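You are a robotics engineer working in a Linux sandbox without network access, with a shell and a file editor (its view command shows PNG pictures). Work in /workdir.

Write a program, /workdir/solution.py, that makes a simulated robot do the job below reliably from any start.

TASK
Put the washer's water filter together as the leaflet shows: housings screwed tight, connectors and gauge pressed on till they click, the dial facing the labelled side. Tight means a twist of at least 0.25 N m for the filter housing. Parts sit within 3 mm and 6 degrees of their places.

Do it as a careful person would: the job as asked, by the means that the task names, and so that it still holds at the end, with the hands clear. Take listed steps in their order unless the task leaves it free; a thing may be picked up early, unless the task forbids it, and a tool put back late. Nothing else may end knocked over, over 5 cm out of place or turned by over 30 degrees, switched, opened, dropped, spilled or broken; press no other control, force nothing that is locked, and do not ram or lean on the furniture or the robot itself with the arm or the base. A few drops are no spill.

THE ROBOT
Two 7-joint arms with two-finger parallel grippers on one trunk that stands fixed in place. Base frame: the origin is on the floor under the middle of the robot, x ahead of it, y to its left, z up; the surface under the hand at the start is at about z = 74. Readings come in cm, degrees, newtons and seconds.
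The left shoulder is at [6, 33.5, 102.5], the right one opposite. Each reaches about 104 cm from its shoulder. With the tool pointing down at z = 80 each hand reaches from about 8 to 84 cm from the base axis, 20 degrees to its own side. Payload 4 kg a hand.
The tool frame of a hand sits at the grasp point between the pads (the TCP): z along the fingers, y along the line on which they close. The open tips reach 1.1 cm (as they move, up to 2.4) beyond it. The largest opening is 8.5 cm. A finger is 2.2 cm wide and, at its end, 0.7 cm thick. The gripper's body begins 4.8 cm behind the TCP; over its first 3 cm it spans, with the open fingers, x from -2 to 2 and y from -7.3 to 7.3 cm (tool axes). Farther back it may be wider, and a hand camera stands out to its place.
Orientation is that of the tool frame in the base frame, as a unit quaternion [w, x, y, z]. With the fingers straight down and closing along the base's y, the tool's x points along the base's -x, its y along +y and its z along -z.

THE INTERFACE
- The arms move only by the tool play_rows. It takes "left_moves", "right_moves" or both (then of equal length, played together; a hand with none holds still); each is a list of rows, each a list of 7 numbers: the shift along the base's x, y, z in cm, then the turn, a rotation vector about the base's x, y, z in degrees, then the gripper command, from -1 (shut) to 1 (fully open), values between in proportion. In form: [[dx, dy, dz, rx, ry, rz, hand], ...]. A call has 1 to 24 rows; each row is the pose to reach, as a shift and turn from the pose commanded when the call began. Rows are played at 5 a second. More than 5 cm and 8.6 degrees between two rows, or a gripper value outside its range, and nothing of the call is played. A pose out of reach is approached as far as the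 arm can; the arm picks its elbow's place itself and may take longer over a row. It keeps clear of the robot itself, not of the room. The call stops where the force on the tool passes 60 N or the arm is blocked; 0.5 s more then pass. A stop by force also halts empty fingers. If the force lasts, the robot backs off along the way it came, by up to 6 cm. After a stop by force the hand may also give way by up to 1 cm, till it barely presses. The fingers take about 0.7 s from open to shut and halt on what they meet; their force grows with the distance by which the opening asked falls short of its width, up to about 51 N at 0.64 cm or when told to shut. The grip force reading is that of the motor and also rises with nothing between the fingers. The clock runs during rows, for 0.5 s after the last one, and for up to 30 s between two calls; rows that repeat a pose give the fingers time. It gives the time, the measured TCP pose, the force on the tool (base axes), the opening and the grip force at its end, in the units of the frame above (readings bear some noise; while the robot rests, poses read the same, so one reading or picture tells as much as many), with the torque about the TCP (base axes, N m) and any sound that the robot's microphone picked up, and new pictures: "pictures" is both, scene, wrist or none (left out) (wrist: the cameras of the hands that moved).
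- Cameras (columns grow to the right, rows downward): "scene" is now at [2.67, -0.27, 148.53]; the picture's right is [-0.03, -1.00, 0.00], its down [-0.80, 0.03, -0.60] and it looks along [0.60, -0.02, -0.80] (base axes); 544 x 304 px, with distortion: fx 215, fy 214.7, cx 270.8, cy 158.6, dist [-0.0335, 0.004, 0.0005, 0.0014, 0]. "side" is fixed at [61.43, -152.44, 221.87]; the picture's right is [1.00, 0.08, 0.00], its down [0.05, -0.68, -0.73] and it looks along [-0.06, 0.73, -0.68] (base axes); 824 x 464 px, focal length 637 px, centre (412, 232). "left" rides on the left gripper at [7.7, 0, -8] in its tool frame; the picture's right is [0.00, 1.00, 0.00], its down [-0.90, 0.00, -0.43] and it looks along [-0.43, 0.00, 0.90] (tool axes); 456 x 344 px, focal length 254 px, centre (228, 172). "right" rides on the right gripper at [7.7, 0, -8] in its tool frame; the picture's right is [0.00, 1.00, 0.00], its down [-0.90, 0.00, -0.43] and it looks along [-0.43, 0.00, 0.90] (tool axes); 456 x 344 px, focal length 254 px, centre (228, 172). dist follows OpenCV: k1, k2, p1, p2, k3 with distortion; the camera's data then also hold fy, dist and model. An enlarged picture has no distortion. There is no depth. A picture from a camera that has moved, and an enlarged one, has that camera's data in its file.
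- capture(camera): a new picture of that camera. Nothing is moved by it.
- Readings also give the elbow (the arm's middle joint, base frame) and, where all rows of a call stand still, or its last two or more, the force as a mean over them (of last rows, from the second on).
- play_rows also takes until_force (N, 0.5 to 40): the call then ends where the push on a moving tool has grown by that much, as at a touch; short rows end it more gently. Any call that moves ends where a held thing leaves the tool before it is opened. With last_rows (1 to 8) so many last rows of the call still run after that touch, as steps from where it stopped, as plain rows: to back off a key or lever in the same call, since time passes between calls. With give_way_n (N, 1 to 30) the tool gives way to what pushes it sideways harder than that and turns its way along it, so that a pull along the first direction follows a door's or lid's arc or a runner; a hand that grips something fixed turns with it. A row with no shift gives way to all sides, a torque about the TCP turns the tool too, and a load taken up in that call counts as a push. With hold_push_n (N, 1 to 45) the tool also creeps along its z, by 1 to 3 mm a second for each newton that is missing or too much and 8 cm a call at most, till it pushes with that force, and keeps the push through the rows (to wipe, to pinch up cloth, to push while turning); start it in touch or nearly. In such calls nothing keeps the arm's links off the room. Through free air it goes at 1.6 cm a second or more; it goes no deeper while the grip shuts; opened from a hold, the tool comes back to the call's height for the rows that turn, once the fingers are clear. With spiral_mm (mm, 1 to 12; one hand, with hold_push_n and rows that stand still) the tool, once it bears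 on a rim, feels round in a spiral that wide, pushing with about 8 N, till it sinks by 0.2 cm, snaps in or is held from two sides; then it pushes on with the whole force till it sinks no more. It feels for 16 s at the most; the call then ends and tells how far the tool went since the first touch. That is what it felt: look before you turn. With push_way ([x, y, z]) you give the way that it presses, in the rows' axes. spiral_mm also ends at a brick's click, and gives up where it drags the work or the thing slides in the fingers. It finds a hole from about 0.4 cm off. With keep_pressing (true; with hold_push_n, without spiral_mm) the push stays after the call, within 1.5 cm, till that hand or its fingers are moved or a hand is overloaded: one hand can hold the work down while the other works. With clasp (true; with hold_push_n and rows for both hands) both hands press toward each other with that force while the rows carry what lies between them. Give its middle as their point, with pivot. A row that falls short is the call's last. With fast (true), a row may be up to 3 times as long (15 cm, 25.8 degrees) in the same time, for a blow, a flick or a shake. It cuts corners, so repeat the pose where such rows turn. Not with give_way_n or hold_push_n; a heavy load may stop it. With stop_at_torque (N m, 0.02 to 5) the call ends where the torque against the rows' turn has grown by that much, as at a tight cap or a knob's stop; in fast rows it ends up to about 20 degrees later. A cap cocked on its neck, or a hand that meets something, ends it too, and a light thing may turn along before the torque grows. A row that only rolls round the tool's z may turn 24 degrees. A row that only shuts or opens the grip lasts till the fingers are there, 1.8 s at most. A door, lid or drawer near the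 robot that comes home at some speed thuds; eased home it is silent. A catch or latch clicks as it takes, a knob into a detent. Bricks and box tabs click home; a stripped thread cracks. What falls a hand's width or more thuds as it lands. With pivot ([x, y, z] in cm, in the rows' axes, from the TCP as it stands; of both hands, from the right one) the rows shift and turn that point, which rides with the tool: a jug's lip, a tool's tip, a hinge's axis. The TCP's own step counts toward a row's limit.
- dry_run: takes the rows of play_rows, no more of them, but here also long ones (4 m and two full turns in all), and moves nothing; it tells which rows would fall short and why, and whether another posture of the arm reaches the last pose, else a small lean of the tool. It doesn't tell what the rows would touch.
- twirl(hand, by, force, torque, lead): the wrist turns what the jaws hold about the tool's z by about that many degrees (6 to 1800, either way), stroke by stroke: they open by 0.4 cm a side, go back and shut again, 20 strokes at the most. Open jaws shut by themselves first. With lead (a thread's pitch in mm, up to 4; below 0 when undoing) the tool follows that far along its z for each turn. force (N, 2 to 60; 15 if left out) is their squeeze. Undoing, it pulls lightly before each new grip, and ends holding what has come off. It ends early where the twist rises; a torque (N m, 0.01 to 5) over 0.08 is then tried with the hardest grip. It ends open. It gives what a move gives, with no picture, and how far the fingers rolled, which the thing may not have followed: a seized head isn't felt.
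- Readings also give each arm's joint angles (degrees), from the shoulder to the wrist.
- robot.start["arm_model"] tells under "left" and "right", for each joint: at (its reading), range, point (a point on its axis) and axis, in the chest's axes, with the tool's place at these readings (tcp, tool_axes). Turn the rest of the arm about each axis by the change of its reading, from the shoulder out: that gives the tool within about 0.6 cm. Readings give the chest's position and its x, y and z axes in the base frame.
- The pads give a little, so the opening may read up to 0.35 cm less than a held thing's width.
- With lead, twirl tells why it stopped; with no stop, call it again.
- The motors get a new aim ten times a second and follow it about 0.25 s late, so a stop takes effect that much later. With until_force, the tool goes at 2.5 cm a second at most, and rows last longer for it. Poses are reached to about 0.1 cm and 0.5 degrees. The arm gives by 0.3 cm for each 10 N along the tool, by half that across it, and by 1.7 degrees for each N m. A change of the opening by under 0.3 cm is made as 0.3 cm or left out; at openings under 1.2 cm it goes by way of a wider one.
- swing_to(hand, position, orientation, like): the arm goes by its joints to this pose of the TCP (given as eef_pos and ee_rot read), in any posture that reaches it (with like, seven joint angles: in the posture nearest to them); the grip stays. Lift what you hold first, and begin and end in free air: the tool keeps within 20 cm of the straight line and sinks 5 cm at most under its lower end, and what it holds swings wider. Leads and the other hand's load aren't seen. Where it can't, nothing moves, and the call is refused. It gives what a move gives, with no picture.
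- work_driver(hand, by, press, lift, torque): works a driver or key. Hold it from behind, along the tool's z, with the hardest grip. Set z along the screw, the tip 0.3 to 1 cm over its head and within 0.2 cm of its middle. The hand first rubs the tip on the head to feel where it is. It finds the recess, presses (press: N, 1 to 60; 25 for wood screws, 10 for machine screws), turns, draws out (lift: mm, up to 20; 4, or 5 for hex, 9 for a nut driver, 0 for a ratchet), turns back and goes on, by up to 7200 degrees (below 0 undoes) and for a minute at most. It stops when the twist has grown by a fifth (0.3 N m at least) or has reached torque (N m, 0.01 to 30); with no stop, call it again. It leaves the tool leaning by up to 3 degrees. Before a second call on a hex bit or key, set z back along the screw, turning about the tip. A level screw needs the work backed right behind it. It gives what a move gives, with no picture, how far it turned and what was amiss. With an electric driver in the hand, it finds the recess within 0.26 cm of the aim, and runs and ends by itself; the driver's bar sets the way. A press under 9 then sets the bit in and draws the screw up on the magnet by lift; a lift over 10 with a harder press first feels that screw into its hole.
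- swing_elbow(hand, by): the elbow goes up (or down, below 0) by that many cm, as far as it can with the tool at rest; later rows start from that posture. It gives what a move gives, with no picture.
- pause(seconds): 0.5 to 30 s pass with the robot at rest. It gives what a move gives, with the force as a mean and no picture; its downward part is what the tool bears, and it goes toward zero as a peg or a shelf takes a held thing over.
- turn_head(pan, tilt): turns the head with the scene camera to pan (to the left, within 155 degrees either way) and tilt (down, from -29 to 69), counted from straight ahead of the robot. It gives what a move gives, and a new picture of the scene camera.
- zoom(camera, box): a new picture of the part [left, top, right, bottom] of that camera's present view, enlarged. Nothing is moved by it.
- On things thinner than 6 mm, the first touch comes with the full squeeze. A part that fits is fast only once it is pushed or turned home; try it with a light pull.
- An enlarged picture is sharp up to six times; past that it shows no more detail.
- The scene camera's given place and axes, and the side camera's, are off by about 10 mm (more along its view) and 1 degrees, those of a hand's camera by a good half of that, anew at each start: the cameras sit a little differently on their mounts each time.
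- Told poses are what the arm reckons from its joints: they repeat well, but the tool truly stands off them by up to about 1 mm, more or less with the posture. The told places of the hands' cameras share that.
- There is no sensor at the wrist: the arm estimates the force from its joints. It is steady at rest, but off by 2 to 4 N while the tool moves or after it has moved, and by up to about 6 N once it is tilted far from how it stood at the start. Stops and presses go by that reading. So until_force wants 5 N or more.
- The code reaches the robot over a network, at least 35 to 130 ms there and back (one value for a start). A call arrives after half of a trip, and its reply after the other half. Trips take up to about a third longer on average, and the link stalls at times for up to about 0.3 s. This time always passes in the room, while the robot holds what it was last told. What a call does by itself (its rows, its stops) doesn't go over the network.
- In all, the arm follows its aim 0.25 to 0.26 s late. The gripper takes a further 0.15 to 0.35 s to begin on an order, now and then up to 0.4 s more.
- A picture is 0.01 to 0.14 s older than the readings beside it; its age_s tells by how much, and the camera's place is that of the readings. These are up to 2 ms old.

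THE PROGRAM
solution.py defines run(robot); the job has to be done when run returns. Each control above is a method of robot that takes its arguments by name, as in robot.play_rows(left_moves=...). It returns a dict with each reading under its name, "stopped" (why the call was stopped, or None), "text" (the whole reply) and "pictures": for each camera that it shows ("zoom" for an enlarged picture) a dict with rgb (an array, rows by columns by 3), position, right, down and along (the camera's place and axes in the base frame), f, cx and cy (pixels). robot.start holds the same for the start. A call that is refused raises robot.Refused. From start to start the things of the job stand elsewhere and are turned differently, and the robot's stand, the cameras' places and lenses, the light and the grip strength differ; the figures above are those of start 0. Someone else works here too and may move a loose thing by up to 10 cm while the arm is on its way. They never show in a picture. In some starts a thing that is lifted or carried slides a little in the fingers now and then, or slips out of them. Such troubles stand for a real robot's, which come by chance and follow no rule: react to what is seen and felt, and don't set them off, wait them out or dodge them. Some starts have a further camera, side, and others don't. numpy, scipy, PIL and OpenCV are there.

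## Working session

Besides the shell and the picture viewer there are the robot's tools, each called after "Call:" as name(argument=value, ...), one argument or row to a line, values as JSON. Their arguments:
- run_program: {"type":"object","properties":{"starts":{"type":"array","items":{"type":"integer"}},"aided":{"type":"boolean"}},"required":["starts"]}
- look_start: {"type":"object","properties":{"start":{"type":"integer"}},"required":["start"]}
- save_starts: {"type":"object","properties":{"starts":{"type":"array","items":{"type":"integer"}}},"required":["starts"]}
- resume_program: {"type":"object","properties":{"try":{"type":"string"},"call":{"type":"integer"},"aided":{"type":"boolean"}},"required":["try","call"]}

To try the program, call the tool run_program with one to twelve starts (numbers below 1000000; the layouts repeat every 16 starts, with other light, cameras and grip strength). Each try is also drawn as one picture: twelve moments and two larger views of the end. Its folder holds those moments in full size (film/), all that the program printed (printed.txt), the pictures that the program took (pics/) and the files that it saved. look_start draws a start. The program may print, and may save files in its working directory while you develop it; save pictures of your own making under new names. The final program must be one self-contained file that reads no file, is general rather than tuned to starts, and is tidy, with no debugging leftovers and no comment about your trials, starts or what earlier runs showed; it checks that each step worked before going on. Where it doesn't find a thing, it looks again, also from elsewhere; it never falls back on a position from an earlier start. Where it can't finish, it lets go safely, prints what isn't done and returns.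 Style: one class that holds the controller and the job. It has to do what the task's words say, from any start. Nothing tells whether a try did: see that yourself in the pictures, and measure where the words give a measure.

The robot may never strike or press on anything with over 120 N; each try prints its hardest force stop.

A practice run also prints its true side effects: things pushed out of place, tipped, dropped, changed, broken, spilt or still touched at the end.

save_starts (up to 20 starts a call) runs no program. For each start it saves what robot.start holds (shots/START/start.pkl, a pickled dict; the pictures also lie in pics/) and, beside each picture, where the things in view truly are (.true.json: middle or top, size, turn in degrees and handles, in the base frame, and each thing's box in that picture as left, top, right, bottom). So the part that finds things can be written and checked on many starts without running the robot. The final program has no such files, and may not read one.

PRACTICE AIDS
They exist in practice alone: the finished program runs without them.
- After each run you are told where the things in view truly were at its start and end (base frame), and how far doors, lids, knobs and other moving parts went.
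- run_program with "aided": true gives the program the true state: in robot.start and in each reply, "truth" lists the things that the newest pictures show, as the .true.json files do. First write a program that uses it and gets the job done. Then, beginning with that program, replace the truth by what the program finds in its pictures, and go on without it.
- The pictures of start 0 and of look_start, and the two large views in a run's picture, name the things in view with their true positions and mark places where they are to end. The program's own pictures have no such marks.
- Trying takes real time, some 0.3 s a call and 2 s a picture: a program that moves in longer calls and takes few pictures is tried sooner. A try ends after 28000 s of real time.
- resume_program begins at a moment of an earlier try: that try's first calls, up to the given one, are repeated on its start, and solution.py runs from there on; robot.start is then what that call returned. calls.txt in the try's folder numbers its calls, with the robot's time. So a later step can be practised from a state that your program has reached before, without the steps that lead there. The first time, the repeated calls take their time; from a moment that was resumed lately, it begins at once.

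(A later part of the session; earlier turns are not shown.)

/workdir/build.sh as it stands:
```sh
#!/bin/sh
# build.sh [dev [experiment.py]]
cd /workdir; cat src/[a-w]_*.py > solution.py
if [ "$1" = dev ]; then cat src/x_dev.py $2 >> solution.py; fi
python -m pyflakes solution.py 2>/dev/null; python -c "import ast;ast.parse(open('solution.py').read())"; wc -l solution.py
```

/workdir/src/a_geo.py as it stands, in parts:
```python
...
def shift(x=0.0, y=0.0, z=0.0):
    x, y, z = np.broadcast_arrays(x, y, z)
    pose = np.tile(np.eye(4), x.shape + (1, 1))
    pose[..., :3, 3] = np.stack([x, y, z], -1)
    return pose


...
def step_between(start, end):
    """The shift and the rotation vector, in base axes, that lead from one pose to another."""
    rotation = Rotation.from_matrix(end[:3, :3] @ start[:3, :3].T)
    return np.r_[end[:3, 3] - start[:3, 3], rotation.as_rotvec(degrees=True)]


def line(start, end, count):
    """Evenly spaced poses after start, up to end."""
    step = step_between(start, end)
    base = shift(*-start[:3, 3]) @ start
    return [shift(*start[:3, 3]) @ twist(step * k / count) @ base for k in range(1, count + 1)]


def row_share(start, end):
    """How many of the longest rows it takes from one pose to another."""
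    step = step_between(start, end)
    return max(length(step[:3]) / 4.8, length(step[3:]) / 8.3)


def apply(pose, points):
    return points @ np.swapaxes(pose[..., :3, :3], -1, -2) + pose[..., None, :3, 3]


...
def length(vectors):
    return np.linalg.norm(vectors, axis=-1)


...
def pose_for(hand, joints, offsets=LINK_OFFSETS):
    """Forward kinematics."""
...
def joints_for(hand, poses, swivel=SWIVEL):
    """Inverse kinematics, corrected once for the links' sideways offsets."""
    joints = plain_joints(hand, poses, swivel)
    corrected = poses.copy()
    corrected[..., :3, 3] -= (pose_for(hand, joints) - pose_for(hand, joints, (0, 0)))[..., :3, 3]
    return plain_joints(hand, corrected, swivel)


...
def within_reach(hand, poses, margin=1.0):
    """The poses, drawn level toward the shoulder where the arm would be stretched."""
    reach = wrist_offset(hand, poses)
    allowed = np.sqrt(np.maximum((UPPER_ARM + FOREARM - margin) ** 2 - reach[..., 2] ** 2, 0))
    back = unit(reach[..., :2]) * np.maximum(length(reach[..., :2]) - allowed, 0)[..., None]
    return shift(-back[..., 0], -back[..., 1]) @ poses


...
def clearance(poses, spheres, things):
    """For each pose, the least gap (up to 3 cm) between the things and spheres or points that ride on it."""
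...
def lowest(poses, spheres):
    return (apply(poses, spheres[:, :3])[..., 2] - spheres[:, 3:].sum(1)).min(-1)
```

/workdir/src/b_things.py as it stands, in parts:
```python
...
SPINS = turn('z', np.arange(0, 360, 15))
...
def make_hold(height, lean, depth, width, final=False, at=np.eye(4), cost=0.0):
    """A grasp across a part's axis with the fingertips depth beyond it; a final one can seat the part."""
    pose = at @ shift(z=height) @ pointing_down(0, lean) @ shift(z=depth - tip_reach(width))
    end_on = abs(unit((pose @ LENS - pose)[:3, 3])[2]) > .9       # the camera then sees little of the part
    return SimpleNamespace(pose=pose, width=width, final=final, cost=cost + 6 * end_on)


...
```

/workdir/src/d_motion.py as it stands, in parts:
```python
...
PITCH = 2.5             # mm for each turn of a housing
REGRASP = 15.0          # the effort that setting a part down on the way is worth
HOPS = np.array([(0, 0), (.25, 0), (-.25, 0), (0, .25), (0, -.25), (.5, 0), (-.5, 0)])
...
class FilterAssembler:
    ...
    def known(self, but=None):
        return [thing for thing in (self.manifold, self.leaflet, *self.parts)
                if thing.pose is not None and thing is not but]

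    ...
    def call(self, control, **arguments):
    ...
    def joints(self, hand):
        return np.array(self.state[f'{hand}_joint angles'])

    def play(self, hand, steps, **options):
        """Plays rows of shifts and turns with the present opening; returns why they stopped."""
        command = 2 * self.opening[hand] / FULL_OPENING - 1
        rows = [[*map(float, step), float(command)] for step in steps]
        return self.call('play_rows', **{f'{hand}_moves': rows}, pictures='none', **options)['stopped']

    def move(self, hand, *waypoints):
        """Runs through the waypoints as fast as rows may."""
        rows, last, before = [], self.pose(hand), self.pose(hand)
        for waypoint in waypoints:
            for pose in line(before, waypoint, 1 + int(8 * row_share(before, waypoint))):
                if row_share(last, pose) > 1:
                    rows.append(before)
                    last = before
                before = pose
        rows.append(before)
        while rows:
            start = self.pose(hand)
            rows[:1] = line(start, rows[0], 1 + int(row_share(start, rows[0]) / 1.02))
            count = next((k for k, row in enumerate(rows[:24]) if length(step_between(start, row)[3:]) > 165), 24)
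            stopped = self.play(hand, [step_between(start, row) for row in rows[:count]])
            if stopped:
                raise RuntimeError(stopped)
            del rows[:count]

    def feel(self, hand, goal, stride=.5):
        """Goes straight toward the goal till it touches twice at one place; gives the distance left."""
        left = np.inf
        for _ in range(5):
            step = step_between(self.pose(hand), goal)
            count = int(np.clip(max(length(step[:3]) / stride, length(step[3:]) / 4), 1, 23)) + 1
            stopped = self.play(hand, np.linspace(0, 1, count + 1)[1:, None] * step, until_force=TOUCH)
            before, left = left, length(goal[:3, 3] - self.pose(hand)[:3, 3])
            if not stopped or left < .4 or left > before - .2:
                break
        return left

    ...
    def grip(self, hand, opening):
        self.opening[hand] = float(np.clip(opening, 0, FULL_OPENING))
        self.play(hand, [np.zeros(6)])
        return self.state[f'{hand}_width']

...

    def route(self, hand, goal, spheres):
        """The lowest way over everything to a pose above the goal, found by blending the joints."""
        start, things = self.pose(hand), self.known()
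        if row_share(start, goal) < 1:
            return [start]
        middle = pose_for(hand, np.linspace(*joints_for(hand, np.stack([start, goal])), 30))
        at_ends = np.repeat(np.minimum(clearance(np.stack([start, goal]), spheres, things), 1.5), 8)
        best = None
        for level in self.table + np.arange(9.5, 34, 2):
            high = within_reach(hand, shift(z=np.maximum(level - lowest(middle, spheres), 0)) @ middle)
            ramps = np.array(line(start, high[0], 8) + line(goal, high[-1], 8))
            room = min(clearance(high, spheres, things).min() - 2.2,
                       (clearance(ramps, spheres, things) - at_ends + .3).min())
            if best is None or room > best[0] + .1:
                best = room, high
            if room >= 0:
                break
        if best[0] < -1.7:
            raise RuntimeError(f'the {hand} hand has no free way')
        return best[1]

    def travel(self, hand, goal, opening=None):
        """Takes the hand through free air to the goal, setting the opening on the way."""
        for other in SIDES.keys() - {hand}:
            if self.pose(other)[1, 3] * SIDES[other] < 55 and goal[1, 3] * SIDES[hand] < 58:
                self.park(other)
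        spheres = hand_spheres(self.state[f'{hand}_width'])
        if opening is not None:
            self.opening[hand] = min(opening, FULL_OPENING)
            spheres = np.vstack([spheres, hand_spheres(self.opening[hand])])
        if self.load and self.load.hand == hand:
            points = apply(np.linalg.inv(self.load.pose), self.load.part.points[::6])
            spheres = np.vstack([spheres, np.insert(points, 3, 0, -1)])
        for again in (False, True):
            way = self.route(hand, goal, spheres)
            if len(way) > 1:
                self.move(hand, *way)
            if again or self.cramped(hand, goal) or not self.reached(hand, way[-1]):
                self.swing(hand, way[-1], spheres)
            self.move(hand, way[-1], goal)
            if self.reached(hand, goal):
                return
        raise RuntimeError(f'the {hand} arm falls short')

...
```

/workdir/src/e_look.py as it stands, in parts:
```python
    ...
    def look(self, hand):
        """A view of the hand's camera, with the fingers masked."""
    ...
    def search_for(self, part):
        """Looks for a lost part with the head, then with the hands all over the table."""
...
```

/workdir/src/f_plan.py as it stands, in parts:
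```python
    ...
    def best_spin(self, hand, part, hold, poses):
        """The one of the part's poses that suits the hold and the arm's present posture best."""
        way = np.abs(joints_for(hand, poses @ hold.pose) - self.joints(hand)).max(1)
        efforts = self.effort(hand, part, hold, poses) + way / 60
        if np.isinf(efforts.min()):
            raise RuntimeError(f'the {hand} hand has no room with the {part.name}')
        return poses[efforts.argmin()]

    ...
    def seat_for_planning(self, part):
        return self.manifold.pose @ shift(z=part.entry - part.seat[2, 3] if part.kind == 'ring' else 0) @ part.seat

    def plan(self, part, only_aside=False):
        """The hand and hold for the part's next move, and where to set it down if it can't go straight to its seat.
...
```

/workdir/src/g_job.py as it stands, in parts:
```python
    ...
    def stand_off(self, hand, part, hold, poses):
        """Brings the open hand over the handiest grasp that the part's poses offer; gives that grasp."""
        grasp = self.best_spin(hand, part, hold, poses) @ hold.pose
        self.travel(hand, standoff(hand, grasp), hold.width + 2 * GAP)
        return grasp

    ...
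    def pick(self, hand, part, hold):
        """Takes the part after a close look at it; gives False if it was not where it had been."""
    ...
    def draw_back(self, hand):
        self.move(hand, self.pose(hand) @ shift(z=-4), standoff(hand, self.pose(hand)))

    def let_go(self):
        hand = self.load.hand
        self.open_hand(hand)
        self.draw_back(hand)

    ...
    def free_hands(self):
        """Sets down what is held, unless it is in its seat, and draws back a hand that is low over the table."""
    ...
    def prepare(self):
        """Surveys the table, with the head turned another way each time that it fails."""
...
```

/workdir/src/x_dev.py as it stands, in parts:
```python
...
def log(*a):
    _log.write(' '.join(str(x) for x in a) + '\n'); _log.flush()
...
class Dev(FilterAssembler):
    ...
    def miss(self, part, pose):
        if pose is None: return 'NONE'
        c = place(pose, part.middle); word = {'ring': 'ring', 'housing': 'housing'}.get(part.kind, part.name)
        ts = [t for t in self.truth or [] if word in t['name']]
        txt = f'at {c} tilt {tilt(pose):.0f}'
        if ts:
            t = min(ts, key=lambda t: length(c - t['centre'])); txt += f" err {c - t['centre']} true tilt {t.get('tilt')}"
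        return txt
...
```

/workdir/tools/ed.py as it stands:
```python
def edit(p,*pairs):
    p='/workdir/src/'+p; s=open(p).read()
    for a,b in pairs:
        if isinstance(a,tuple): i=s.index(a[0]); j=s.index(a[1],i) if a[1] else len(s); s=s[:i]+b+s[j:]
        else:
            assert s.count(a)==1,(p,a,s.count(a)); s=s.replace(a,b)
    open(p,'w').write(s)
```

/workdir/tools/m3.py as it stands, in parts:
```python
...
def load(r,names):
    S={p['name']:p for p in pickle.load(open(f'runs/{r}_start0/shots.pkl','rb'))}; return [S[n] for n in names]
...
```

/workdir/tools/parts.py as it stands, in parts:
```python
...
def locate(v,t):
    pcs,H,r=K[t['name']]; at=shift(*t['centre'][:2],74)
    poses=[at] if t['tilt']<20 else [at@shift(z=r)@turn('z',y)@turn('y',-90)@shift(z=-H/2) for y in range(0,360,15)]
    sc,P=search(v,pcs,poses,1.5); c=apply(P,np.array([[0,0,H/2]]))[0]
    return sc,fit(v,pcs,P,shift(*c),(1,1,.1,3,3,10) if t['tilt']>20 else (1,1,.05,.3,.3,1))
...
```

```bash
cd /workdir && tail -45 runs/025_start33/log.txt | cut -c1-220 | head -32; echo; grep -h "inspect" runs/024_start*/log.txt | grep -n "76\.[89]\|77\.[0-9]" | awk '{print}' | cut -c1-150 | head -40
```

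```text
[76 t=119]  locate at [65.71 21.   75.4 ] tilt 28 err [-0.09 -0.    0.1 ] true tilt 25
[80 t=127]  take w 0.68 gf 44.8 off [ 0.    0.06 -0.21  0.3   0.   -0.39] F [-0.1, -1.3, -2.1]
[83 t=132]    CALLFAIL play_rows the sealing ring of the sediment stage slipped out of the fingers stopped in row 1 (left hand): the held thing left the tool; the commanded pose is now the measured one
PRINT Looking again, as the sealing ring of the sediment stage slipped out of the fingers.
[90 t=142]  inspect None NONE
[100 t=148] stock: leaflet [78.87 13.32 74.28] missing []
[100 t=148] NOPLAN sealing ring of the sediment stage at [56.04 16.26 77.94] tilt 23 err [-0.16  0.06 -0.06] true tilt 157
PRINT Looking again, as no hand can get at the sealing ring of the sediment stage.
[104 t=162]  inspect None NONE
[114 t=167] stock: leaflet [78.87 13.33 74.28] missing []
[114 t=167] NOPLAN sealing ring of the sediment stage at [56.06 16.27 77.92] tilt 23 err [-0.14  0.07 -0.08] true tilt 157
PRINT Looking again, as no hand can get at the sealing ring of the sediment stage.
[118 t=181]  inspect None NONE
[128 t=187] stock: leaflet [78.87 13.33 74.28] missing []
PRINT Looking again, as no hand can get at the sealing ring of the sediment stage.
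[132 t=201]  inspect None NONE
[142 t=206] stock: leaflet [78.87 13.32 74.28] missing []
[142 t=206] NOPLAN sealing ring of the sediment stage at [56.06 16.27 77.92] tilt 23 err [-0.14  0.07 -0.08] true tilt 157
PRINT Looking again, as no hand can get at the sealing ring of the sediment stage.
[146 t=220]  inspect None NONE
[156 t=225] stock: leaflet [78.87 13.33 74.28] missing []
[156 t=225] NOPLAN sealing ring of the sediment stage at [56.07 16.27 77.91] tilt 23 err [-0.13  0.07 -0.09] true tilt 157
PRINT Looking again, as no hand can get at the sealing ring of the sediment stage.
[160 t=239]  inspect None NONE
[170 t=245] stock: leaflet [78.87 13.33 74.28] missing []
PRINT Looking again, as no hand can get at the sealing ring of the sediment stage.
Traceback (most recent call last):
  File "solution.py", line 1676, in run
    try: d.run()
         ~~~~~^^
  File "solution.py", line 1581, in run
    self.work_on(part)

1:[54 t=75]  inspect (array([-0.11,  0.01,  0.06]), np.float64(0.73)) at [55.83  5.19 76.98] tilt 0 err [-0.17 -0.11  0.08] true tilt 0
2:[72 t=103]  inspect (array([ 0.11, -0.02, -0.  ]), np.float64(0.77)) at [56.03 -3.04 76.91] tilt 0 err [0.03 0.06 0.01] true tilt 0
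3:[89 t=123]  inspect (array([ 0.2 ,  0.03, -0.01]), np.float64(0.77)) at [ 56.11 -11.18  76.9 ] tilt 0 err [0.01 0.02 0.  ] true tilt 0
22:[59 t=90]  inspect (array([-0.01,  0.07,  0.05]), np.float64(0.59)) at [55.94 10.28 76.95] tilt 0 err [ 0.04 -0.02  0.05] true tilt 0
23:[76 t=112]  inspect (array([ 0.15, -0.07, -0.05]), np.float64(0.77)) at [56.1   1.94 76.85] tilt 0 err [-0.   -0.06 -0.05] true tilt 0
25:[98 t=149]  inspect (array([-0.04,  0.08, -0.03]), np.float64(0.59)) at [55.9  -6.11 76.87] tilt 0 err [ 0.   -0.01 -0.03] true tilt 0
37:[441 t=1055]  inspect (array([ 0.04,  0.02, -0.05]), np.float64(0.68)) at [ 56.01 -17.13  80.04] tilt 1 err [ 0.01  0.07 -0.16] true tilt 0 yaw 176
41:[62 t=87]  inspect (array([-0.01, -0.02,  0.07]), np.float64(0.6)) at [56.01  5.1  76.95] tilt 0 err [ 0.01 -0.1   0.05] true tilt 0
43:[86 t=125]  inspect (array([ 0.  , -0.13,  0.11]), np.float64(0.65)) at [55.99 -3.22 76.99] tilt 0 err [-0.01 -0.12  0.09] true tilt 0
45:[106 t=151]  inspect (array([ 0.03, -0.01,  0.14]), np.float64(0.62)) at [ 56.   -11.29  77.02] tilt 0 err [-0.1  -0.09  0.12] true tilt 0
63:[61 t=97]  inspect (array([-0.06, -0.02,  0.27]), np.float64(0.62)) at [60.93 10.17 77.16] tilt 0 err [-0.07  0.07  0.26] true tilt 0
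65:[83 t=131]  inspect (array([0.01, 0.13, 0.08]), np.float64(0.6)) at [61.01  2.12 76.98] tilt 0 err [0.01 0.02 0.08] true tilt 0
67:[105 t=161]  inspect (array([-0.  , -0.06,  0.08]), np.float64(0.61)) at [61.01 -6.27 76.97] tilt 0 err [ 0.01 -0.07  0.07] true tilt 0
83:[57 t=85]  inspect (array([-0.16, -0.01, -0.08]), np.float64(0.74)) at [60.95 10.24 76.84] tilt 0 err [-0.05  0.14 -0.06] true tilt 0
84:[74 t=108]  inspect (array([ 0.08,  0.11, -0.04]), np.float64(0.72)) at [61.18  2.16 76.88] tilt 0 err [ 0.08  0.16 -0.02] true tilt 0
86:[97 t=146]  inspect (array([0.02, 0.04, 0.15]), np.float64(0.6)) at [61.1  -6.11 77.07] tilt 0 err [ 0.1  -0.01  0.17] true tilt 0
102:[76 t=122]  inspect (array([-0.01,  0.05,  0.02]), np.float64(0.59)) at [61.    0.22 76.93] tilt 0 err [ 0.   -0.08  0.03] true tilt 0
104:[99 t=158]  inspect (array([ 0.01, -0.08,  0.12]), np.float64(0.61)) at [61.04 -8.11 77.02] tilt 0 err [ 0.04 -0.01  0.12] true tilt 0
106:[120 t=185]  inspect (array([-0.01, -0.04,  0.07]), np.float64(0.59)) at [ 61.03 -16.27  76.98] tilt 0 err [ 0.03 -0.07  0.08] true tilt 0
121:[80 t=123]  inspect (array([-0.08,  0.04,  0.23]), np.float64(0.63)) at [60.89  0.31 77.13] tilt 0 err [-0.11  0.01  0.23] true tilt 0
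122:[99 t=151]  inspect (array([ 0.07, -0.11,  0.01]), np.float64(0.76)) at [61.03 -8.04 76.91] tilt 0 err [ 0.03 -0.04  0.01] true tilt 0
142:[58 t=98]  inspect (array([-0.01,  0.05,  0.03]), np.float64(0.58)) at [61.   10.21 76.93] tilt 0 err [0.1  0.01 0.03] true tilt 0
144:[81 t=134]  inspect (array([-0.01, -0.04,  0.03]), np.float64(0.58)) at [61.    1.92 76.93] tilt 0 err [0.1  0.02 0.03] true tilt 0
146:[104 t=172]  inspect (array([-0.1 , -0.05,  0.17]), np.float64(0.59)) at [60.91 -6.28 77.08] tilt 0 err [ 0.01 -0.08  0.18] true tilt 0
157:[472 t=1135]  inspect (array([ 0.03,  0.01, -0.01]), np.float64(0.71)) at [ 61.06 -17.23  80.09] tilt 0 err [ 0.06 -0.03 -0.11] true tilt 0 yaw 17
158:[481 t=1151]  inspect (array([ 0.03,  0.01, -0.09]), np.float64(0.69)) at [ 61.04 -17.22  80.01] tilt 1 err [ 0.04 -0.02 -0.09] true tilt 0 yaw 17
159:[481 t=1151]  inspect (array([ 0.03,  0.01, -0.09]), np.float64(0.69)) at [ 61.04 -17.22  80.01] tilt 1 err [ 0.04 -0.02 -0.09] true tilt 0 yaw 17
162:[80 t=118]  inspect (array([0.11, 0.02, 0.  ]), np.float64(0.77)) at [56.17  2.   76.9 ] tilt 0 err [ 0.07 -0.    0.  ] true tilt 0
163:[97 t=149]  inspect (array([-0.1 , -0.08,  0.19]), np.float64(0.62)) at [55.96 -6.3  77.1 ] tilt 0 err [-0.04 -0.    0.2 ] true tilt 0
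164:[100 t=151]  inspect (array([-0.09, -0.08,  0.22]), np.float64(0.62)) at [55.97 -6.3  77.12] tilt 0 err [-0.03  0.    0.22] true tilt 0
173:[58 t=89]  inspect (array([-0.  , -0.  ,  0.08]), np.float64(0.59)) at [60.98 10.27 76.98] tilt 0 err [-0.02  0.07  0.08] true tilt 0
175:[82 t=128]  inspect (array([-0.01,  0.05,  0.05]), np.float64(0.61)) at [60.97  2.12 76.95] tilt 0 err [-0.03  0.02  0.05] true tilt 0
176:[101 t=158]  inspect (array([ 0.1 , -0.09, -0.01]), np.float64(0.77)) at [61.08 -6.23 76.89] tilt 0 err [ 0.08 -0.03 -0.01] true tilt 0
192:[62 t=94]  inspect (array([-0.02, -0.01,  0.04]), np.float64(0.59)) at [60.99  0.22 76.92] tilt 0 err [-0.01 -0.08  0.02] true tilt 0
194:[85 t=130]  inspect (array([-0.08, -0.1 ,  0.25]), np.float64(0.64)) at [60.92 -8.07 77.13] tilt 0 err [-0.08  0.03  0.23] true tilt 0
```

```bash
cd /workdir && grep -h "CALLFAIL" runs/019_*/log.txt runs/021_start*/log.txt runs/024_start*/log.txt runs/025_start*/log.txt | sed 's/.*play_rows the //; s/ slipped.*//' | sort | uniq -c; sed -n 1,32p runs/025_start33/log.txt | cut -c1-200; ls runs/025_start33; grep -l -i ring exp/*.py; sed -n 1,60p exp/e3.py
```

```text
      1 [283 t=449]    CALLFAIL swing_to swing_to was refused: it found no way there; nothing moved None
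      1 [285 t=580]    CALLFAIL swing_to swing_to was refused: it found no way there; nothing moved None
      1 [403 t=923]    CALLFAIL swing_to the inlet connector
      2 carbon cartridge
      2 gauge
      3 housing of the carbon stage
      5 housing of the resin stage
      3 housing of the sediment stage
      4 inlet connector
      2 outlet connector
      2 resin cartridge
      2 sealing ring of the resin stage
      2 sealing ring of the sediment stage
      2 sediment cartridge
      2 strainer
[2 t=3]    SWING 1.9
[14 t=12] stock: leaflet [78.94 12.39 74.3 ] missing []
[26 t=37] cal right [55.92  7.15 74.    0.    0.    0.1 ] [-0.01  0.85  0.74  0.03  0.24 -0.09]
[31 t=49]    SWING 2.9
[41 t=62]    SWING 2.3
[44 t=64] cal left [55.92  7.07 73.99  0.    0.   -0.15] [-0.01 -0.19 -0.88  0.09 -0.73  0.32]
[44 t=64] stock: leaflet [78.87 13.33 74.28] missing []
[44 t=64] PLAN sealing ring of the sediment stage at [67.48 20.85 75.45] tilt 0 err [-0.02 left hold 0 w 0.77 seat 0.5s
[47 t=76]  locate at [67.44 20.73 75.45] tilt 0 err [-0.06  0.03  0.05] true tilt 0
[51 t=84]  take w 0.76 gf 45.5 off [ 0.05  0.03 -0.17 -0.01  0.35 -0.01] F [-0.7, 0.0, -0.3]
[53 t=86] CHAOS sealing ring of the sediment stage at [55.36, 17.58, 85.92]
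PRINT Looking again, as drop sealing ring of the sediment stage.
[61 t=95]  inspect None NONE
[71 t=101] stock: leaflet [78.87 13.32 74.28] missing []
[71 t=101] PLAN sealing ring of the sediment stage at [65.72 21.1  75.41] tilt 28 err [-0.0 left hold 1 w 0.77 seat 0.2s
[74 t=118]    SWING 2.2
[76 t=119]  locate at [65.71 21.   75.4 ] tilt 28 err [-0.09 -0.    0.1 ] true tilt 25
[80 t=127]  take w 0.68 gf 44.8 off [ 0.    0.06 -0.21  0.3   0.   -0.39] F [-0.1, -1.3, -2.1]
[83 t=132]    CALLFAIL play_rows the sealing ring of the sediment stage slipped out of the fingers stopped in row 1 (left hand): the held thing left the tool; the commanded pose is now the measured on
PRINT Looking again, as the sealing ring of the sediment stage slipped out of the fingers.
[90 t=142]  inspect None NONE
[100 t=148] stock: leaflet [78.87 13.32 74.28] missing []
[100 t=148] NOPLAN sealing ring of the sediment stage at [56.04 16.26 77.94] tilt 23 err [-0.16  0.06 -0.06] true tilt 157
PRINT Looking again, as no hand can get at the sealing ring of the sediment stage.
[104 t=162]  inspect None NONE
[114 t=167] stock: leaflet [78.87 13.33 74.28] missing []
[114 t=167] NOPLAN sealing ring of the sediment stage at [56.06 16.27 77.92] tilt 23 err [-0.14  0.07 -0.08] true tilt 157
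PRINT Looking again, as no hand can get at the sealing ring of the sediment stage.
[118 t=181]  inspect None NONE
[128 t=187] stock: leaflet [78.87 13.33 74.28] missing []
PRINT Looking again, as no hand can get at the sealing ring of the sediment stage.
[132 t=201]  inspect None NONE
calls.txt
film.png
log.txt
printed.txt
recs.pkl
solution.py
exp/e3.py
exp/e4.py
exp/e5.py
exp/e6.py
exp/x_data.py
def run(robot):
    b = B(robot); h = 'right'
    go(b, 'left', [40, 38, 105], tool(20))
    b.snap('scene', 's0')
    go(b, h, [42, -18, 79], tool(0))
    for w in (8.5, 5.5, 2.5):
        b.grip(h, w)
        b.move(h, [42, -18, 74.6 + tip(w)], tool(0)); b.rep(h, 'pre')
        b.rel(h, [0, 0, -1.5], n=12, until_force=6); b.rep(h, f'touch {w} expect {74+tip(w):.2f}')
        b.rel(h, [0, 0, 2]); b.rep(h, 'back')
    b.grip(h, 6.8)
    go(b, h, [50, -12, 90], tool(-45)); R = tool(-90)
    go(b, h, [67.5, -6.7, 85], R)
    go(b, h, [67.5, -6.7, 75.05 + tip(5.4)], R); b.rep(h)
    for w in (5.7, 5.35):
        b.grip(h, w); b.rep(h, f'grip {w}'); b.truth('ring')
    b.rel(h, [0, 0, 7]); b.rep(h); b.truth('ring'); b.snap(h, 'ring_held')
    go(b, h, [56, -11.2, 84], R); b.snap(h, 'ring_over')
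    go(b, h, [56, -11.2, 76.85 + tip(5.4)], R, until_force=6); b.rep(h); b.snap(h, 'ring_down')
    b.grip(h, 6.8); b.rel(h, [0, 0, 10]); b.rep(h); b.snap(h, 'ring_done'); b.snap('scene', 's1'); b.truth('ring')
    go(b, h, [60, -20, 95], R); go(b, h, [62.5, -31.5, 95], R); b.snap(h, 'cart_see')
    b.zoom_at(h, [62.5, -31.5, 78], 6, 'cart_z')
    go(b, h, [62.5, -31.5, 81.5], R); b.grip(h, 0); b.rep(h, 'cart grip')
    b.rel(h, [0, 0, 12]); b.rep(h); b.snap(h, 'cart_held'); b.truth('resin')
    go(b, h, [56, -11.2, 92], R); go(b, h, [56, -11.2, 88], R); b.snap(h, 'cart_over'); b.truth('resin')
    b.rel(h, [0, 0, -3.5], n=14, until_force=8); b.rep(h, 'cart down'); b.truth('resin')
    b.grip(h, 6); b.rel(h, [0, 0, 10]); b.snap(h, 'cart_done'); b.snap('scene', 's2'); b.truth('resin', 'ring')
    b.zoom('side', [330, 130, 520, 330], 'side')
```

```bash
cd /workdir && cat runs/004_start0/log.txt runs/004_start0/printed.txt 2>/dev/null | cut -c1-260 | head -50; cat exp/e4.py | head -40; cat runs/005_start0/log.txt | cut -c1-240 | head -40; grep -B3 "CALLFAIL.*sealing ring" runs/02*/log.txt | cut -c1-200
```

```text
swing like=[-102.89   12.89 -101.91  101.22   12.74   81.69 -161.19] dt=15.6 err=[ 0.02  0.02 -0.01]
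    t=15.6 left p=[ 35.02  42.02 107.99] z=[-0. -0. -1.] yaw=-20.2 F=[0.5, -0.3, 0.2] T=[0.08, 0.05, -0.14] w=8.51 gf=0.0 q=[-95.4, 9.6, -87.5, 99.3, 9.7, 80.6, -153.4] stop=None []
swing like=[ -2.96  20.83 -57.11 128.75  71.26  42.22  73.7 ] dt=4.1 err=[-0.01 -0.01 -0.02]
    t=19.7 right p=[ 42.9  -14.01  91.86] z=[ 0.5   0.   -0.86] yaw=-0.1 F=[0.9, 0.2, -1.1] T=[-0.11, 0.28, -0.21] w=8.51 gf=0.1 q=[-3.6, 22.7, -57.2, 128.2, 73.7, 42.8, 72.8] stop=None []
swing like=[  2.23  32.34 -34.67  82.03  18.72  71.42 141.31] dt=4.9 err=[0.03 0.   0.  ]
    t=24.6 right p=[ 51.77 -14.    97.06] z=[ 0.  0. -1.] yaw=-0.2 F=[-1.5, -0.1, -0.1] T=[-0.04, -0.1, -0.16] w=8.51 gf=0.2 q=[1.2, 33.4, -35.7, 81.5, 19.9, 71.5, 141.0] stop=None []
swing like=[ 11.97  40.71 -28.57  65.23  18.57  78.32  51.71] dt=6.7 err=[ 0.   -0.01  0.02]
    t=31.3 right p=[57.   -8.75 97.08] z=[ 0.  0. -1.] yaw=-89.8 F=[-0.9, 0.0, -0.9] T=[-0.12, -0.1, -0.03] w=8.51 gf=0.1 q=[11.9, 41.0, -27.6, 65.2, 18.2, 77.8, 52.6] stop=None []
swing like=[  0.67  29.94 -37.22  87.45  30.41  58.09 -46.19] dt=6.5 err=[ 0.   -0.05 -0.03]
    t=37.8 right p=[ 57.15 -14.05  97.74] z=[ 0.26  0.   -0.97] yaw=-179.8 F=[0.1, -0.1, -1.3] T=[-0.16, 0.05, 0.02] w=8.51 gf=0.0 q=[1.5, 30.2, -34.6, 86.9, 28.8, 57.3, -43.8] stop=None []
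swing like=[ -12.76   34.98  -32.75   80.33    9.14   66.85 -108.05] dt=5.2 err=[ 0.02 -0.03 -0.04]
    t=43.0 right p=[ 57.02 -22.52  95.82] z=[-0.    0.18 -0.98] yaw=90.3 F=[-0.1, 0.9, -0.9] T=[-0.15, -0.02, 0.02] w=8.51 gf=0.0 q=[-12.9, 35.8, -32.0, 79.5, 8.9, 66.9, -106.7] stop=None []
swing like=[-72.61  13.99 -76.96  94.98  13.75  82.04 174.09] dt=16.0 err=[ 0.04 -0.05 -0.02]
    t=59.0 right p=[ 40.04 -40.05 107.98] z=[-0.  0. -1.] yaw=-0.2 F=[0.4, 0.9, 0.1] T=[-0.22, 0.07, -0.06] w=8.51 gf=0.0 q=[-71.2, 19.9, -79.9, 93.2, 19.6, 83.6, 169.4] stop=None []
swing like=[ -5.54  21.29 -55.73 127.72  73.21  30.5   93.27] dt=13.1 err=[0.04 0.05 0.02]
    t=72.1 left p=[43.8   9.87 91.9 ] z=[ 0.47 -0.17 -0.86] yaw=-19.8 F=[1.2, -0.5, 0.1] T=[0.12, 0.21, 0.05] w=8.51 gf=0.0 q=[-5.2, 22.2, -53.8, 127.1, 74.9, 29.6, 92.9] stop=None []
swing like=[ 12.94  36.38 -31.33  74.02  18.65  74.61 155.83] dt=4.9 err=[ 0.03  0.01 -0.02]
    t=77.0 left p=[52.09  6.81 97.04] z=[ 0. -0. -1.] yaw=-20.1 F=[0.8, 0.6, 0.6] T=[-0.06, 0.26, -0.04] w=8.51 gf=0.1 q=[12.1, 37.1, -32.0, 73.9, 19.4, 74.3, 156.1] stop=None []
swing like=[   9.99   39.86  -29.05   66.96   18.59   77.58 -127.22] dt=15.8 err=[-0.05 -0.   -0.04]
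    t=92.8 left p=[56.95 10.26 97.02] z=[ 0. -0. -1.] yaw=-90.2 F=[0.9, -0.3, -0.6] T=[0.05, 0.29, 0.02] w=8.51 gf=0.0 q=[10.1, 40.0, -27.7, 67.1, 17.9, 76.8, -125.9] stop=None []
not in view l2h2
swing like=[ 14.74  34.74 -32.65  78.    31.31  63.09 -53.06] dt=5.4 err=[0.03 0.   0.02]
    t=98.2 left p=[57.18  5.   97.79] z=[ 0.26 -0.   -0.97] yaw=180.0 F=[1.0, -0.4, 0.2] T=[0.02, 0.33, -0.01] w=8.51 gf=0.1 q=[14.4, 35.2, -32.3, 77.8, 31.3, 62.5, -52.4] stop=None []
swing like=[ 23.48  47.1  -25.52  51.82  18.49  84.33  46.62] dt=6.6 err=[0.   0.02 0.02]
    t=104.8 left p=[57.   -0.24 97.08] z=[ 0.  0. -1.] yaw=90.0 F=[0.8, 0.0, -0.1] T=[0.03, 0.31, -0.12] w=8.51 gf=0.0 q=[22.7, 47.4, -26.4, 52.3, 19.4, 83.7, 46.6] stop=None []
def run(robot):
    b = B(robot); h = 'right'
    go(b, 'left', [40, 38, 105], tool(20))
    b.snap('scene', 's0')
    b.grip(h, 6.8)
    R = tool(-90); go(b, h, [60, -12, 92], R)
    for d in (.02, .02, .05, .05, .1, -.05, -.05, -.1, .2, 0, 0, 2, 0, -2, 0):
        b.rel(h, [d, d, d]); print(d, b.pose(h)[0])
    go(b, h, [67.5, -6.7, 85], R)
    go(b, h, [67.5, -6.7, 74.9 + tip(5.4)], R); b.rep(h)
    for w in (5.6, 5.2, 4.8, 4.4):
        b.grip(h, w); b.rep(h, f'grip {w}'); b.truth('ring', near=b.pose(h)[0]); b.snap(h, f'g{w}')
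    b.grip(h, 6.8); b.truth('ring', near=b.pose(h)[0]); b.grip(h, 5.0); b.rep(h)
    b.rel(h, [0, 0, 7]); b.rep(h); b.truth('ring', near=b.pose(h)[0]); b.snap(h, 'ring_held')
    go(b, h, [56, -11.2, 84], R); b.snap(h, 'ring_over'); b.truth('ring', near=b.pose(h)[0])
    go(b, h, [56, -11.2, 76.8 + tip(5.0)], R, until_force=6); b.rep(h); b.snap(h, 'ring_down'); b.truth('ring', near=b.pose(h)[0])
    b.grip(h, 6.8); b.rel(h, [0, 0, 10]); b.rep(h); b.snap(h, 'ring_done'); b.truth('ring', near=b.pose(h)[0])
    b.grip(h, 2.5); R = tool(-90)
    go(b, h, [67.5 - 2.5, 2, 85], R); go(b, h, [67.5 - 2.5, 2, 75 + tip(0)], R); b.grip(h, 0); b.rep(h, 'wall'); b.truth('ring', near=b.pose(h)[0])
    b.rel(h, [0, 0, 7]); b.rep(h); b.truth('ring', near=b.pose(h)[0]); b.snap(h, 'wall_held')
    b.zoom('side', [330, 130, 520, 330], 'side')
runs/024_start6/log.txt-[80 t=118] PLAN sealing ring of the resin stage at [67.58 -1.72 75.45] tilt 0 err [ 0.08 right hold 0 w 0.77 seat 0.3s
runs/024_start6/log.txt-[85 t=130]  locate at [67.52 -1.75 75.45] tilt 0 err [ 0.02 -0.05  0.05] true tilt 0
runs/024_start6/log.txt-[89 t=138]  take w 0.73 gf 50.5 off [ 0.03 -0.02 -0.14 -0.31 -0.07  0.18] F [-3.8, -0.6, 0.8]
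runs/024_start6/log.txt:[91 t=140]    CALLFAIL play_rows the sealing ring of the resin stage slipped out of the fingers stopped in row 4 (right hand): the held thing left the tool; the commanded pose 
--
runs/025_start10/log.txt-[38 t=65] PLAN sealing ring of the sediment stage at [72.47 15.66 75.43] tilt 0 err [-0.03 left hold 0 w 0.77 seat 0.2s
runs/025_start10/log.txt-[41 t=78]  locate at [72.45 15.66 75.44] tilt 0 err [-0.05 -0.04  0.04] true tilt 0
runs/025_start10/log.txt-[45 t=86]  take w 0.72 gf 44.0 off [ 0.02 -0.05 -0.1  -0.34 -0.13 -0.3 ] F [0.9, -1.0, 3.6]
runs/025_start10/log.txt:[46 t=87]    CALLFAIL play_rows the sealing ring of the sediment stage slipped out of the fingers None
--
runs/025_start33/log.txt-[74 t=118]    SWING 2.2
runs/025_start33/log.txt-[76 t=119]  locate at [65.71 21.   75.4 ] tilt 28 err [-0.09 -0.    0.1 ] true tilt 25
runs/025_start33/log.txt-[80 t=127]  take w 0.68 gf 44.8 off [ 0.    0.06 -0.21  0.3   0.   -0.39] F [-0.1, -1.3, -2.1]
runs/025_start33/log.txt:[83 t=132]    CALLFAIL play_rows the sealing ring of the sediment stage slipped out of the fingers stopped in row 1 (left hand): the held thing left the tool; the commanded pocat: runs/005_start0/log.txt: No such file or directory
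```

```bash
cd /workdir && python - <<'E'
exec(open('tools/ed.py').read())
edit('d_motion.py',
(('    def move(self, hand, *waypoints):','    def feel('),'''    def move(self, hand, *waypoints):
        """Runs through the waypoints as fast as rows may, or with a load at a gentler pace."""
        pace = CARRY_PACE if self.carries(hand) else 1
        rows, last, before = [], self.pose(hand), self.pose(hand)
        for waypoint in waypoints:
            for pose in line(before, waypoint, 1 + int(8 * row_share(before, waypoint, pace))):
                if row_share(last, pose, pace) > 1:
                    rows.append(before)
                    last = before
                before = pose
        rows.append(before)
        while rows:
            start = self.pose(hand)
            rows[:1] = line(start, rows[0], 1 + int(row_share(start, rows[0]) / 1.02))
            count = next((k for k, row in enumerate(rows[:24]) if length(step_between(start, row)[3:]) > 165), 24)
            stopped = self.play(hand, [step_between(start, row) for row in rows[:count]])
            if stopped:
                raise RuntimeError(stopped)
            del rows[:count]

'''),
('''    def play(self, hand, steps, **options):''','''    def carries(self, hand):
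        return self.load is not None and self.load.hand == hand

    def play(self, hand, steps, **options):'''),
(('    def route(self','    def travel('),'''    def low_levels(self, hand, poses, spheres):
        """Levels for a way that stays low over the bare table and climbs only for what stands there."""
        levels = self.table + np.arange(3.5, 34, 2)
        raised = within_reach(hand, raised_to(levels[:, None], poses, spheres))
        needed = levels[np.minimum(clearance(raised, spheres, self.known()), 2.8).argmax(0)]
        run = np.r_[0, np.cumsum(length(np.diff(apply(poses, spheres[:, :3]), axis=0)).mean(1))]
        return np.max(needed - np.maximum(np.abs(run[:, None] - run) - 3, 0), 1)

    def route(self, hand, goal, spheres):
        """The lowest way over everything to a pose above the goal, found by blending the joints."""
        start, things = self.pose(hand), self.known()
        if row_share(start, goal) < 1:
            return [start]
        middle = pose_for(hand, np.linspace(*joints_for(hand, np.stack([start, goal])), 30))
        at_ends = np.repeat(np.minimum(clearance(np.stack([start, goal]), spheres, things), 1.5), 8)
        low = [self.low_levels(hand, middle, spheres)] if self.carries(hand) else []
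        best = None
        for level in (*low, *self.table + np.arange(9.5, 34, 2)):
            high = within_reach(hand, raised_to(level, middle, spheres))
            ramps = np.array(line(start, high[0], 8) + line(goal, high[-1], 8))
            room = min(clearance(high, spheres, things).min() - 2.2,
                       (clearance(ramps, spheres, things) - at_ends + .3).min())
            if best is None or room > best[0] + .1:
                best = room, high
            if room >= 0:
                break
        if best[0] < -1.7:
            raise RuntimeError(f'the {hand} hand has no free way')
        return best[1]

'''),
("        if self.load and self.load.hand == hand:\n","        if self.carries(hand):\n"),
("REGRASP = 15.0 ","CARRY_PACE = .55        # of the full speed, so that what slips out does not fly far\nREGRASP = 15.0 "),
)
edit('a_geo.py',
('''def row_share(start, end):
    """How many of the longest rows it takes from one pose to another."""
    step = step_between(start, end)
    return max(length(step[:3]) / 4.8, length(step[3:]) / 8.3)''','''def row_share(start, end, pace=1.0):
    """How many of the longest rows it takes from one pose to another."""
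    step = step_between(start, end)
    return max(length(step[:3]) / 4.8 / pace, length(step[3:]) / 8.3)'''),
('''    return (apply(poses, spheres[:, :3])[..., 2] - spheres[:, 3:].sum(1)).min(-1)
''','''    return (apply(poses, spheres[:, :3])[..., 2] - spheres[:, 3:].sum(1)).min(-1)


def raised_to(level, poses, spheres):
    """The poses, lifted where any of the spheres lies under the level."""
    return shift(z=np.maximum(level - lowest(poses, spheres), 0)) @ poses
'''))
E
cat > exp/ring2.py <<'E'


class Exp(Dev):
    def tr(self, near):
        self.call('capture', camera='scene')
        t = min((t for t in self.truth if 'ring' in t['name']), key=lambda t: length(np.array(t['centre']) - near))
        return np.round(np.array(t['centre']) - near, 2), t.get('tilt')
    def run(self):
        self.prepare()
        rng = np.random.default_rng(int(abs(self.manifold.pose[1, 3]) * 1000))
        for part, off, w in zip(self.parts[:3], (.6, 1.0, 1.3), rng.permutation([4.9, 4.4, 3.6])):
          try:
            self.working = part
            hand, hold, goal = self.plan(part); self.pick(hand, part, hold)
            planned = self.seat_for_planning(part); a = rng.random() * 6.28
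            P = shift(off * np.cos(a), off * np.sin(a), .5) @ self.best_spin(hand, part, self.load, planned @ SPINS)
            self.travel(hand, P @ self.load.pose); self.let_go()
            seat = (self.manifold.pose @ part.seat)[:3, 3]
            part.pose = None; self.search_for(part)
            log('dropped', self.tr(seat), self.miss(part, part.pose))
            out = make_hold(.25, 0, .45, 5.5)
            self.stand_off(hand, part, out, part.pose @ SPINS); self.locate(hand, part)
            g = self.stand_off(hand, part, out, part.pose @ SPINS)
            self.feel(hand, g); self.grip(hand, w); log('w', w, self.state[hand + '_width'], self.state[hand + '_gripper_force']); self.look(hand)
            log(self.play(hand, np.linspace(0, 1, 6)[1:, None] * [0, 0, 6, 0, 0, 0])); self.look(hand); log('lifted', self.tr(seat), self.state[hand + '_force'])
            self.move(hand, shift(x=-12) @ self.pose(hand)); self.look(hand); log('carried', self.tr(self.pose(hand)[:3, 3]))
            self.move(hand, shift(z=-7) @ self.pose(hand)); self.grip(hand, 7); self.draw_back(hand); part.seated = True
          except RuntimeError as e: log('FAIL', e); part.seated = True; self.free_hands()
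Dev = Exp
E
./build.sh dev exp/ring2.py
```

```text
1727 solution.py
```

Call:
run_program(
  starts=[1,3,5],
  aided=true,
)

```text
start 1: the program ran to its end; ended at 200 s after 143 calls; force stops 0; side effects: none; picture: runs/026_start1/film.png
truly, at the start (base frame, cm): sealing ring middle [67.5, 20.7, 75.4], turned -90.0 degrees; sediment cartridge middle [42.6, -33.0, 78.0], turned 127.0 degrees; sealing ring middle [67.5, 12.0, 75.4], turned -90.0 degrees; carbon cartridge middle [53.5, -21.5, 78.0], turned 104.0 degrees; sealing ring middle [67.5, 3.3, 75.4], turned -90.0 degrees; resin cartridge middle [66.1, -22.1, 78.0], turned -103.0 degrees; mesh strainer middle [61.5, -38.1, 75.6], turned -144.0 degrees; filter housing middle [40.5, 23.7, 76.8], turned 35.0 degrees; filter housing middle [47.5, 40.7, 76.8], turned 19.0 degrees; filter housing middle [69.5, 47.7, 76.8], turned -111.0 degrees; inlet connector middle [82.2, -13.3, 75.4], turned 175.0 degrees; outlet connector middle [53.2, -30.6, 75.4], turned -85.0 degrees; pressure gauge middle [35.8, -16.1, 75.0], turned -163.0 degrees
truly, at the end (base frame, cm): sealing ring middle [56.0, 15.2, 76.9], turned -100.0 degrees; sediment cartridge middle [42.6, -33.0, 78.0], turned 127.0 degrees; sealing ring middle [55.9, 6.9, 76.9], turned -102.0 degrees; carbon cartridge middle [53.5, -21.5, 78.0], turned 104.0 degrees; sealing ring middle [56.1, -1.2, 76.9], turned -76.0 degrees; resin cartridge middle [66.1, -22.1, 78.0], turned -103.0 degrees; mesh strainer middle [61.5, -38.1, 75.6], turned -144.0 degrees; filter housing middle [40.5, 23.7, 76.8], turned 35.0 degrees; filter housing middle [47.5, 40.7, 76.8], turned 19.0 degrees; filter housing middle [69.5,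 47.7, 76.8], turned -111.0 degrees; inlet connector middle [82.2, -13.3, 75.4], turned 175.0 degrees; outlet connector middle [53.2, -30.6, 75.4], turned -85.0 degrees; pressure gauge middle [35.8, -16.1, 75.0], turned -163.0 degrees

start 3: the program ran to its end; ended at 181 s after 143 calls; force stops 0; side effects: none; picture: runs/026_start3/film.png
truly, at the start (base frame, cm): sealing ring middle [67.5, 15.7, 75.4], turned -90.0 degrees; sediment cartridge middle [69.5, -37.9, 78.0], turned -32.0 degrees; sealing ring middle [67.5, 7.0, 75.4], turned -90.0 degrees; carbon cartridge middle [39.3, -21.3, 78.0], turned 112.0 degrees; sealing ring middle [67.5, -1.7, 75.4], turned -90.0 degrees; resin cartridge middle [48.3, 4.0, 78.0], turned 31.0 degrees; mesh strainer middle [42.1, -2.0, 75.6], turned -156.0 degrees; filter housing middle [70.2, 29.2, 76.8], turned -87.0 degrees; filter housing middle [46.0, 40.9, 76.8], turned -123.0 degrees; filter housing middle [40.6, 20.7, 76.8], turned 24.0 degrees; inlet connector middle [71.1, -15.8, 75.4], turned -2.0 degrees; outlet connector middle [52.7, -26.6, 75.4], turned -154.0 degrees; pressure gauge middle [75.1, 6.4, 75.0], turned 171.0 degrees
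truly, at the end (base frame, cm): sealing ring middle [56.0, 10.1, 76.9], turned -132.0 degrees; sediment cartridge middle [69.5, -37.9, 78.0], turned -32.0 degrees; sealing ring middle [56.0, 2.1, 76.9], turned -102.0 degrees; carbon cartridge middle [39.3, -21.3, 78.0], turned 112.0 degrees; sealing ring middle [56.0, -6.3, 76.9], turned -52.0 degrees; resin cartridge middle [48.6, 3.5, 78.0], turned 25.0 degrees; mesh strainer middle [42.1, -2.0, 75.6], turned -156.0 degrees; filter housing middle [70.2, 29.2, 76.8], turned -87.0 degrees; filter housing middle [46.0, 40.9, 76.8], turned -123.0 degrees; filter housing middle [40.6, 20.7, 76.8], turned 24.0 degrees; inlet connector middle [71.1, -15.8, 75.4], turned -2.0 degrees; outlet connector middle [52.7, -26.6, 75.4], turned -154.0 degrees; pressure gauge middle [75.1, 6.4, 75.0], turned 171.0 degrees

start 5: the program ran to its end; ended at 201 s after 149 calls; force stops 0; side effects: none; picture: runs/026_start5/film.png
truly, at the start (base frame, cm): sealing ring middle [67.5, 20.7, 75.4], turned -90.0 degrees; sediment cartridge middle [42.6, -11.7, 78.0], turned -28.0 degrees; sealing ring middle [67.5, 12.0, 75.4], turned -90.0 degrees; carbon cartridge middle [62.1, -29.6, 78.0], turned -25.0 degrees; sealing ring middle [67.5, 3.3, 75.4], turned -90.0 degrees; resin cartridge middle [59.3, -21.5, 78.0], turned 100.0 degrees; mesh strainer middle [47.3, -6.1, 75.6], turned -65.0 degrees; filter housing middle [39.2, 24.8, 76.8], turned -10.0 degrees; filter housing middle [57.7, 51.5, 76.8], turned 87.0 degrees; filter housing middle [61.6, 38.0, 76.8], turned 106.0 degrees; inlet connector middle [82.5, -18.3, 75.4], turned -145.0 degrees; outlet connector middle [41.7, 3.6, 75.4],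 turned -90.0 degrees; pressure gauge middle [77.7, -0.2, 75.0], turned -1.0 degrees
truly, at the end (base frame, cm): sealing ring middle [56.1, 15.1, 76.9], turned -111.0 degrees; sediment cartridge middle [42.6, -11.7, 78.0], turned -28.0 degrees; sealing ring middle [55.9, 6.9, 76.9], turned -90.0 degrees; carbon cartridge middle [62.1, -29.6, 78.0], turned -25.0 degrees; sealing ring middle [55.9, -1.3, 76.9], turned -97.0 degrees; resin cartridge middle [59.3, -21.5, 78.0], turned 100.0 degrees; mesh strainer middle [47.3, -6.1, 75.6], turned -65.0 degrees; filter housing middle [39.2, 24.8, 76.8], turned -10.0 degrees; filter housing middle [57.7, 51.5, 76.8], turned 87.0 degrees; filter housing middle [61.6, 38.0, 76.8], turned 106.0 degrees; inlet connector middle [82.5, -18.3, 75.4], turned -145.0 degrees; outlet connector middle [41.5, 2.6, 75.4], turned -169.0 degrees; pressure gauge middle [77.7, -0.2, 75.0], turned -1.0 degrees
```

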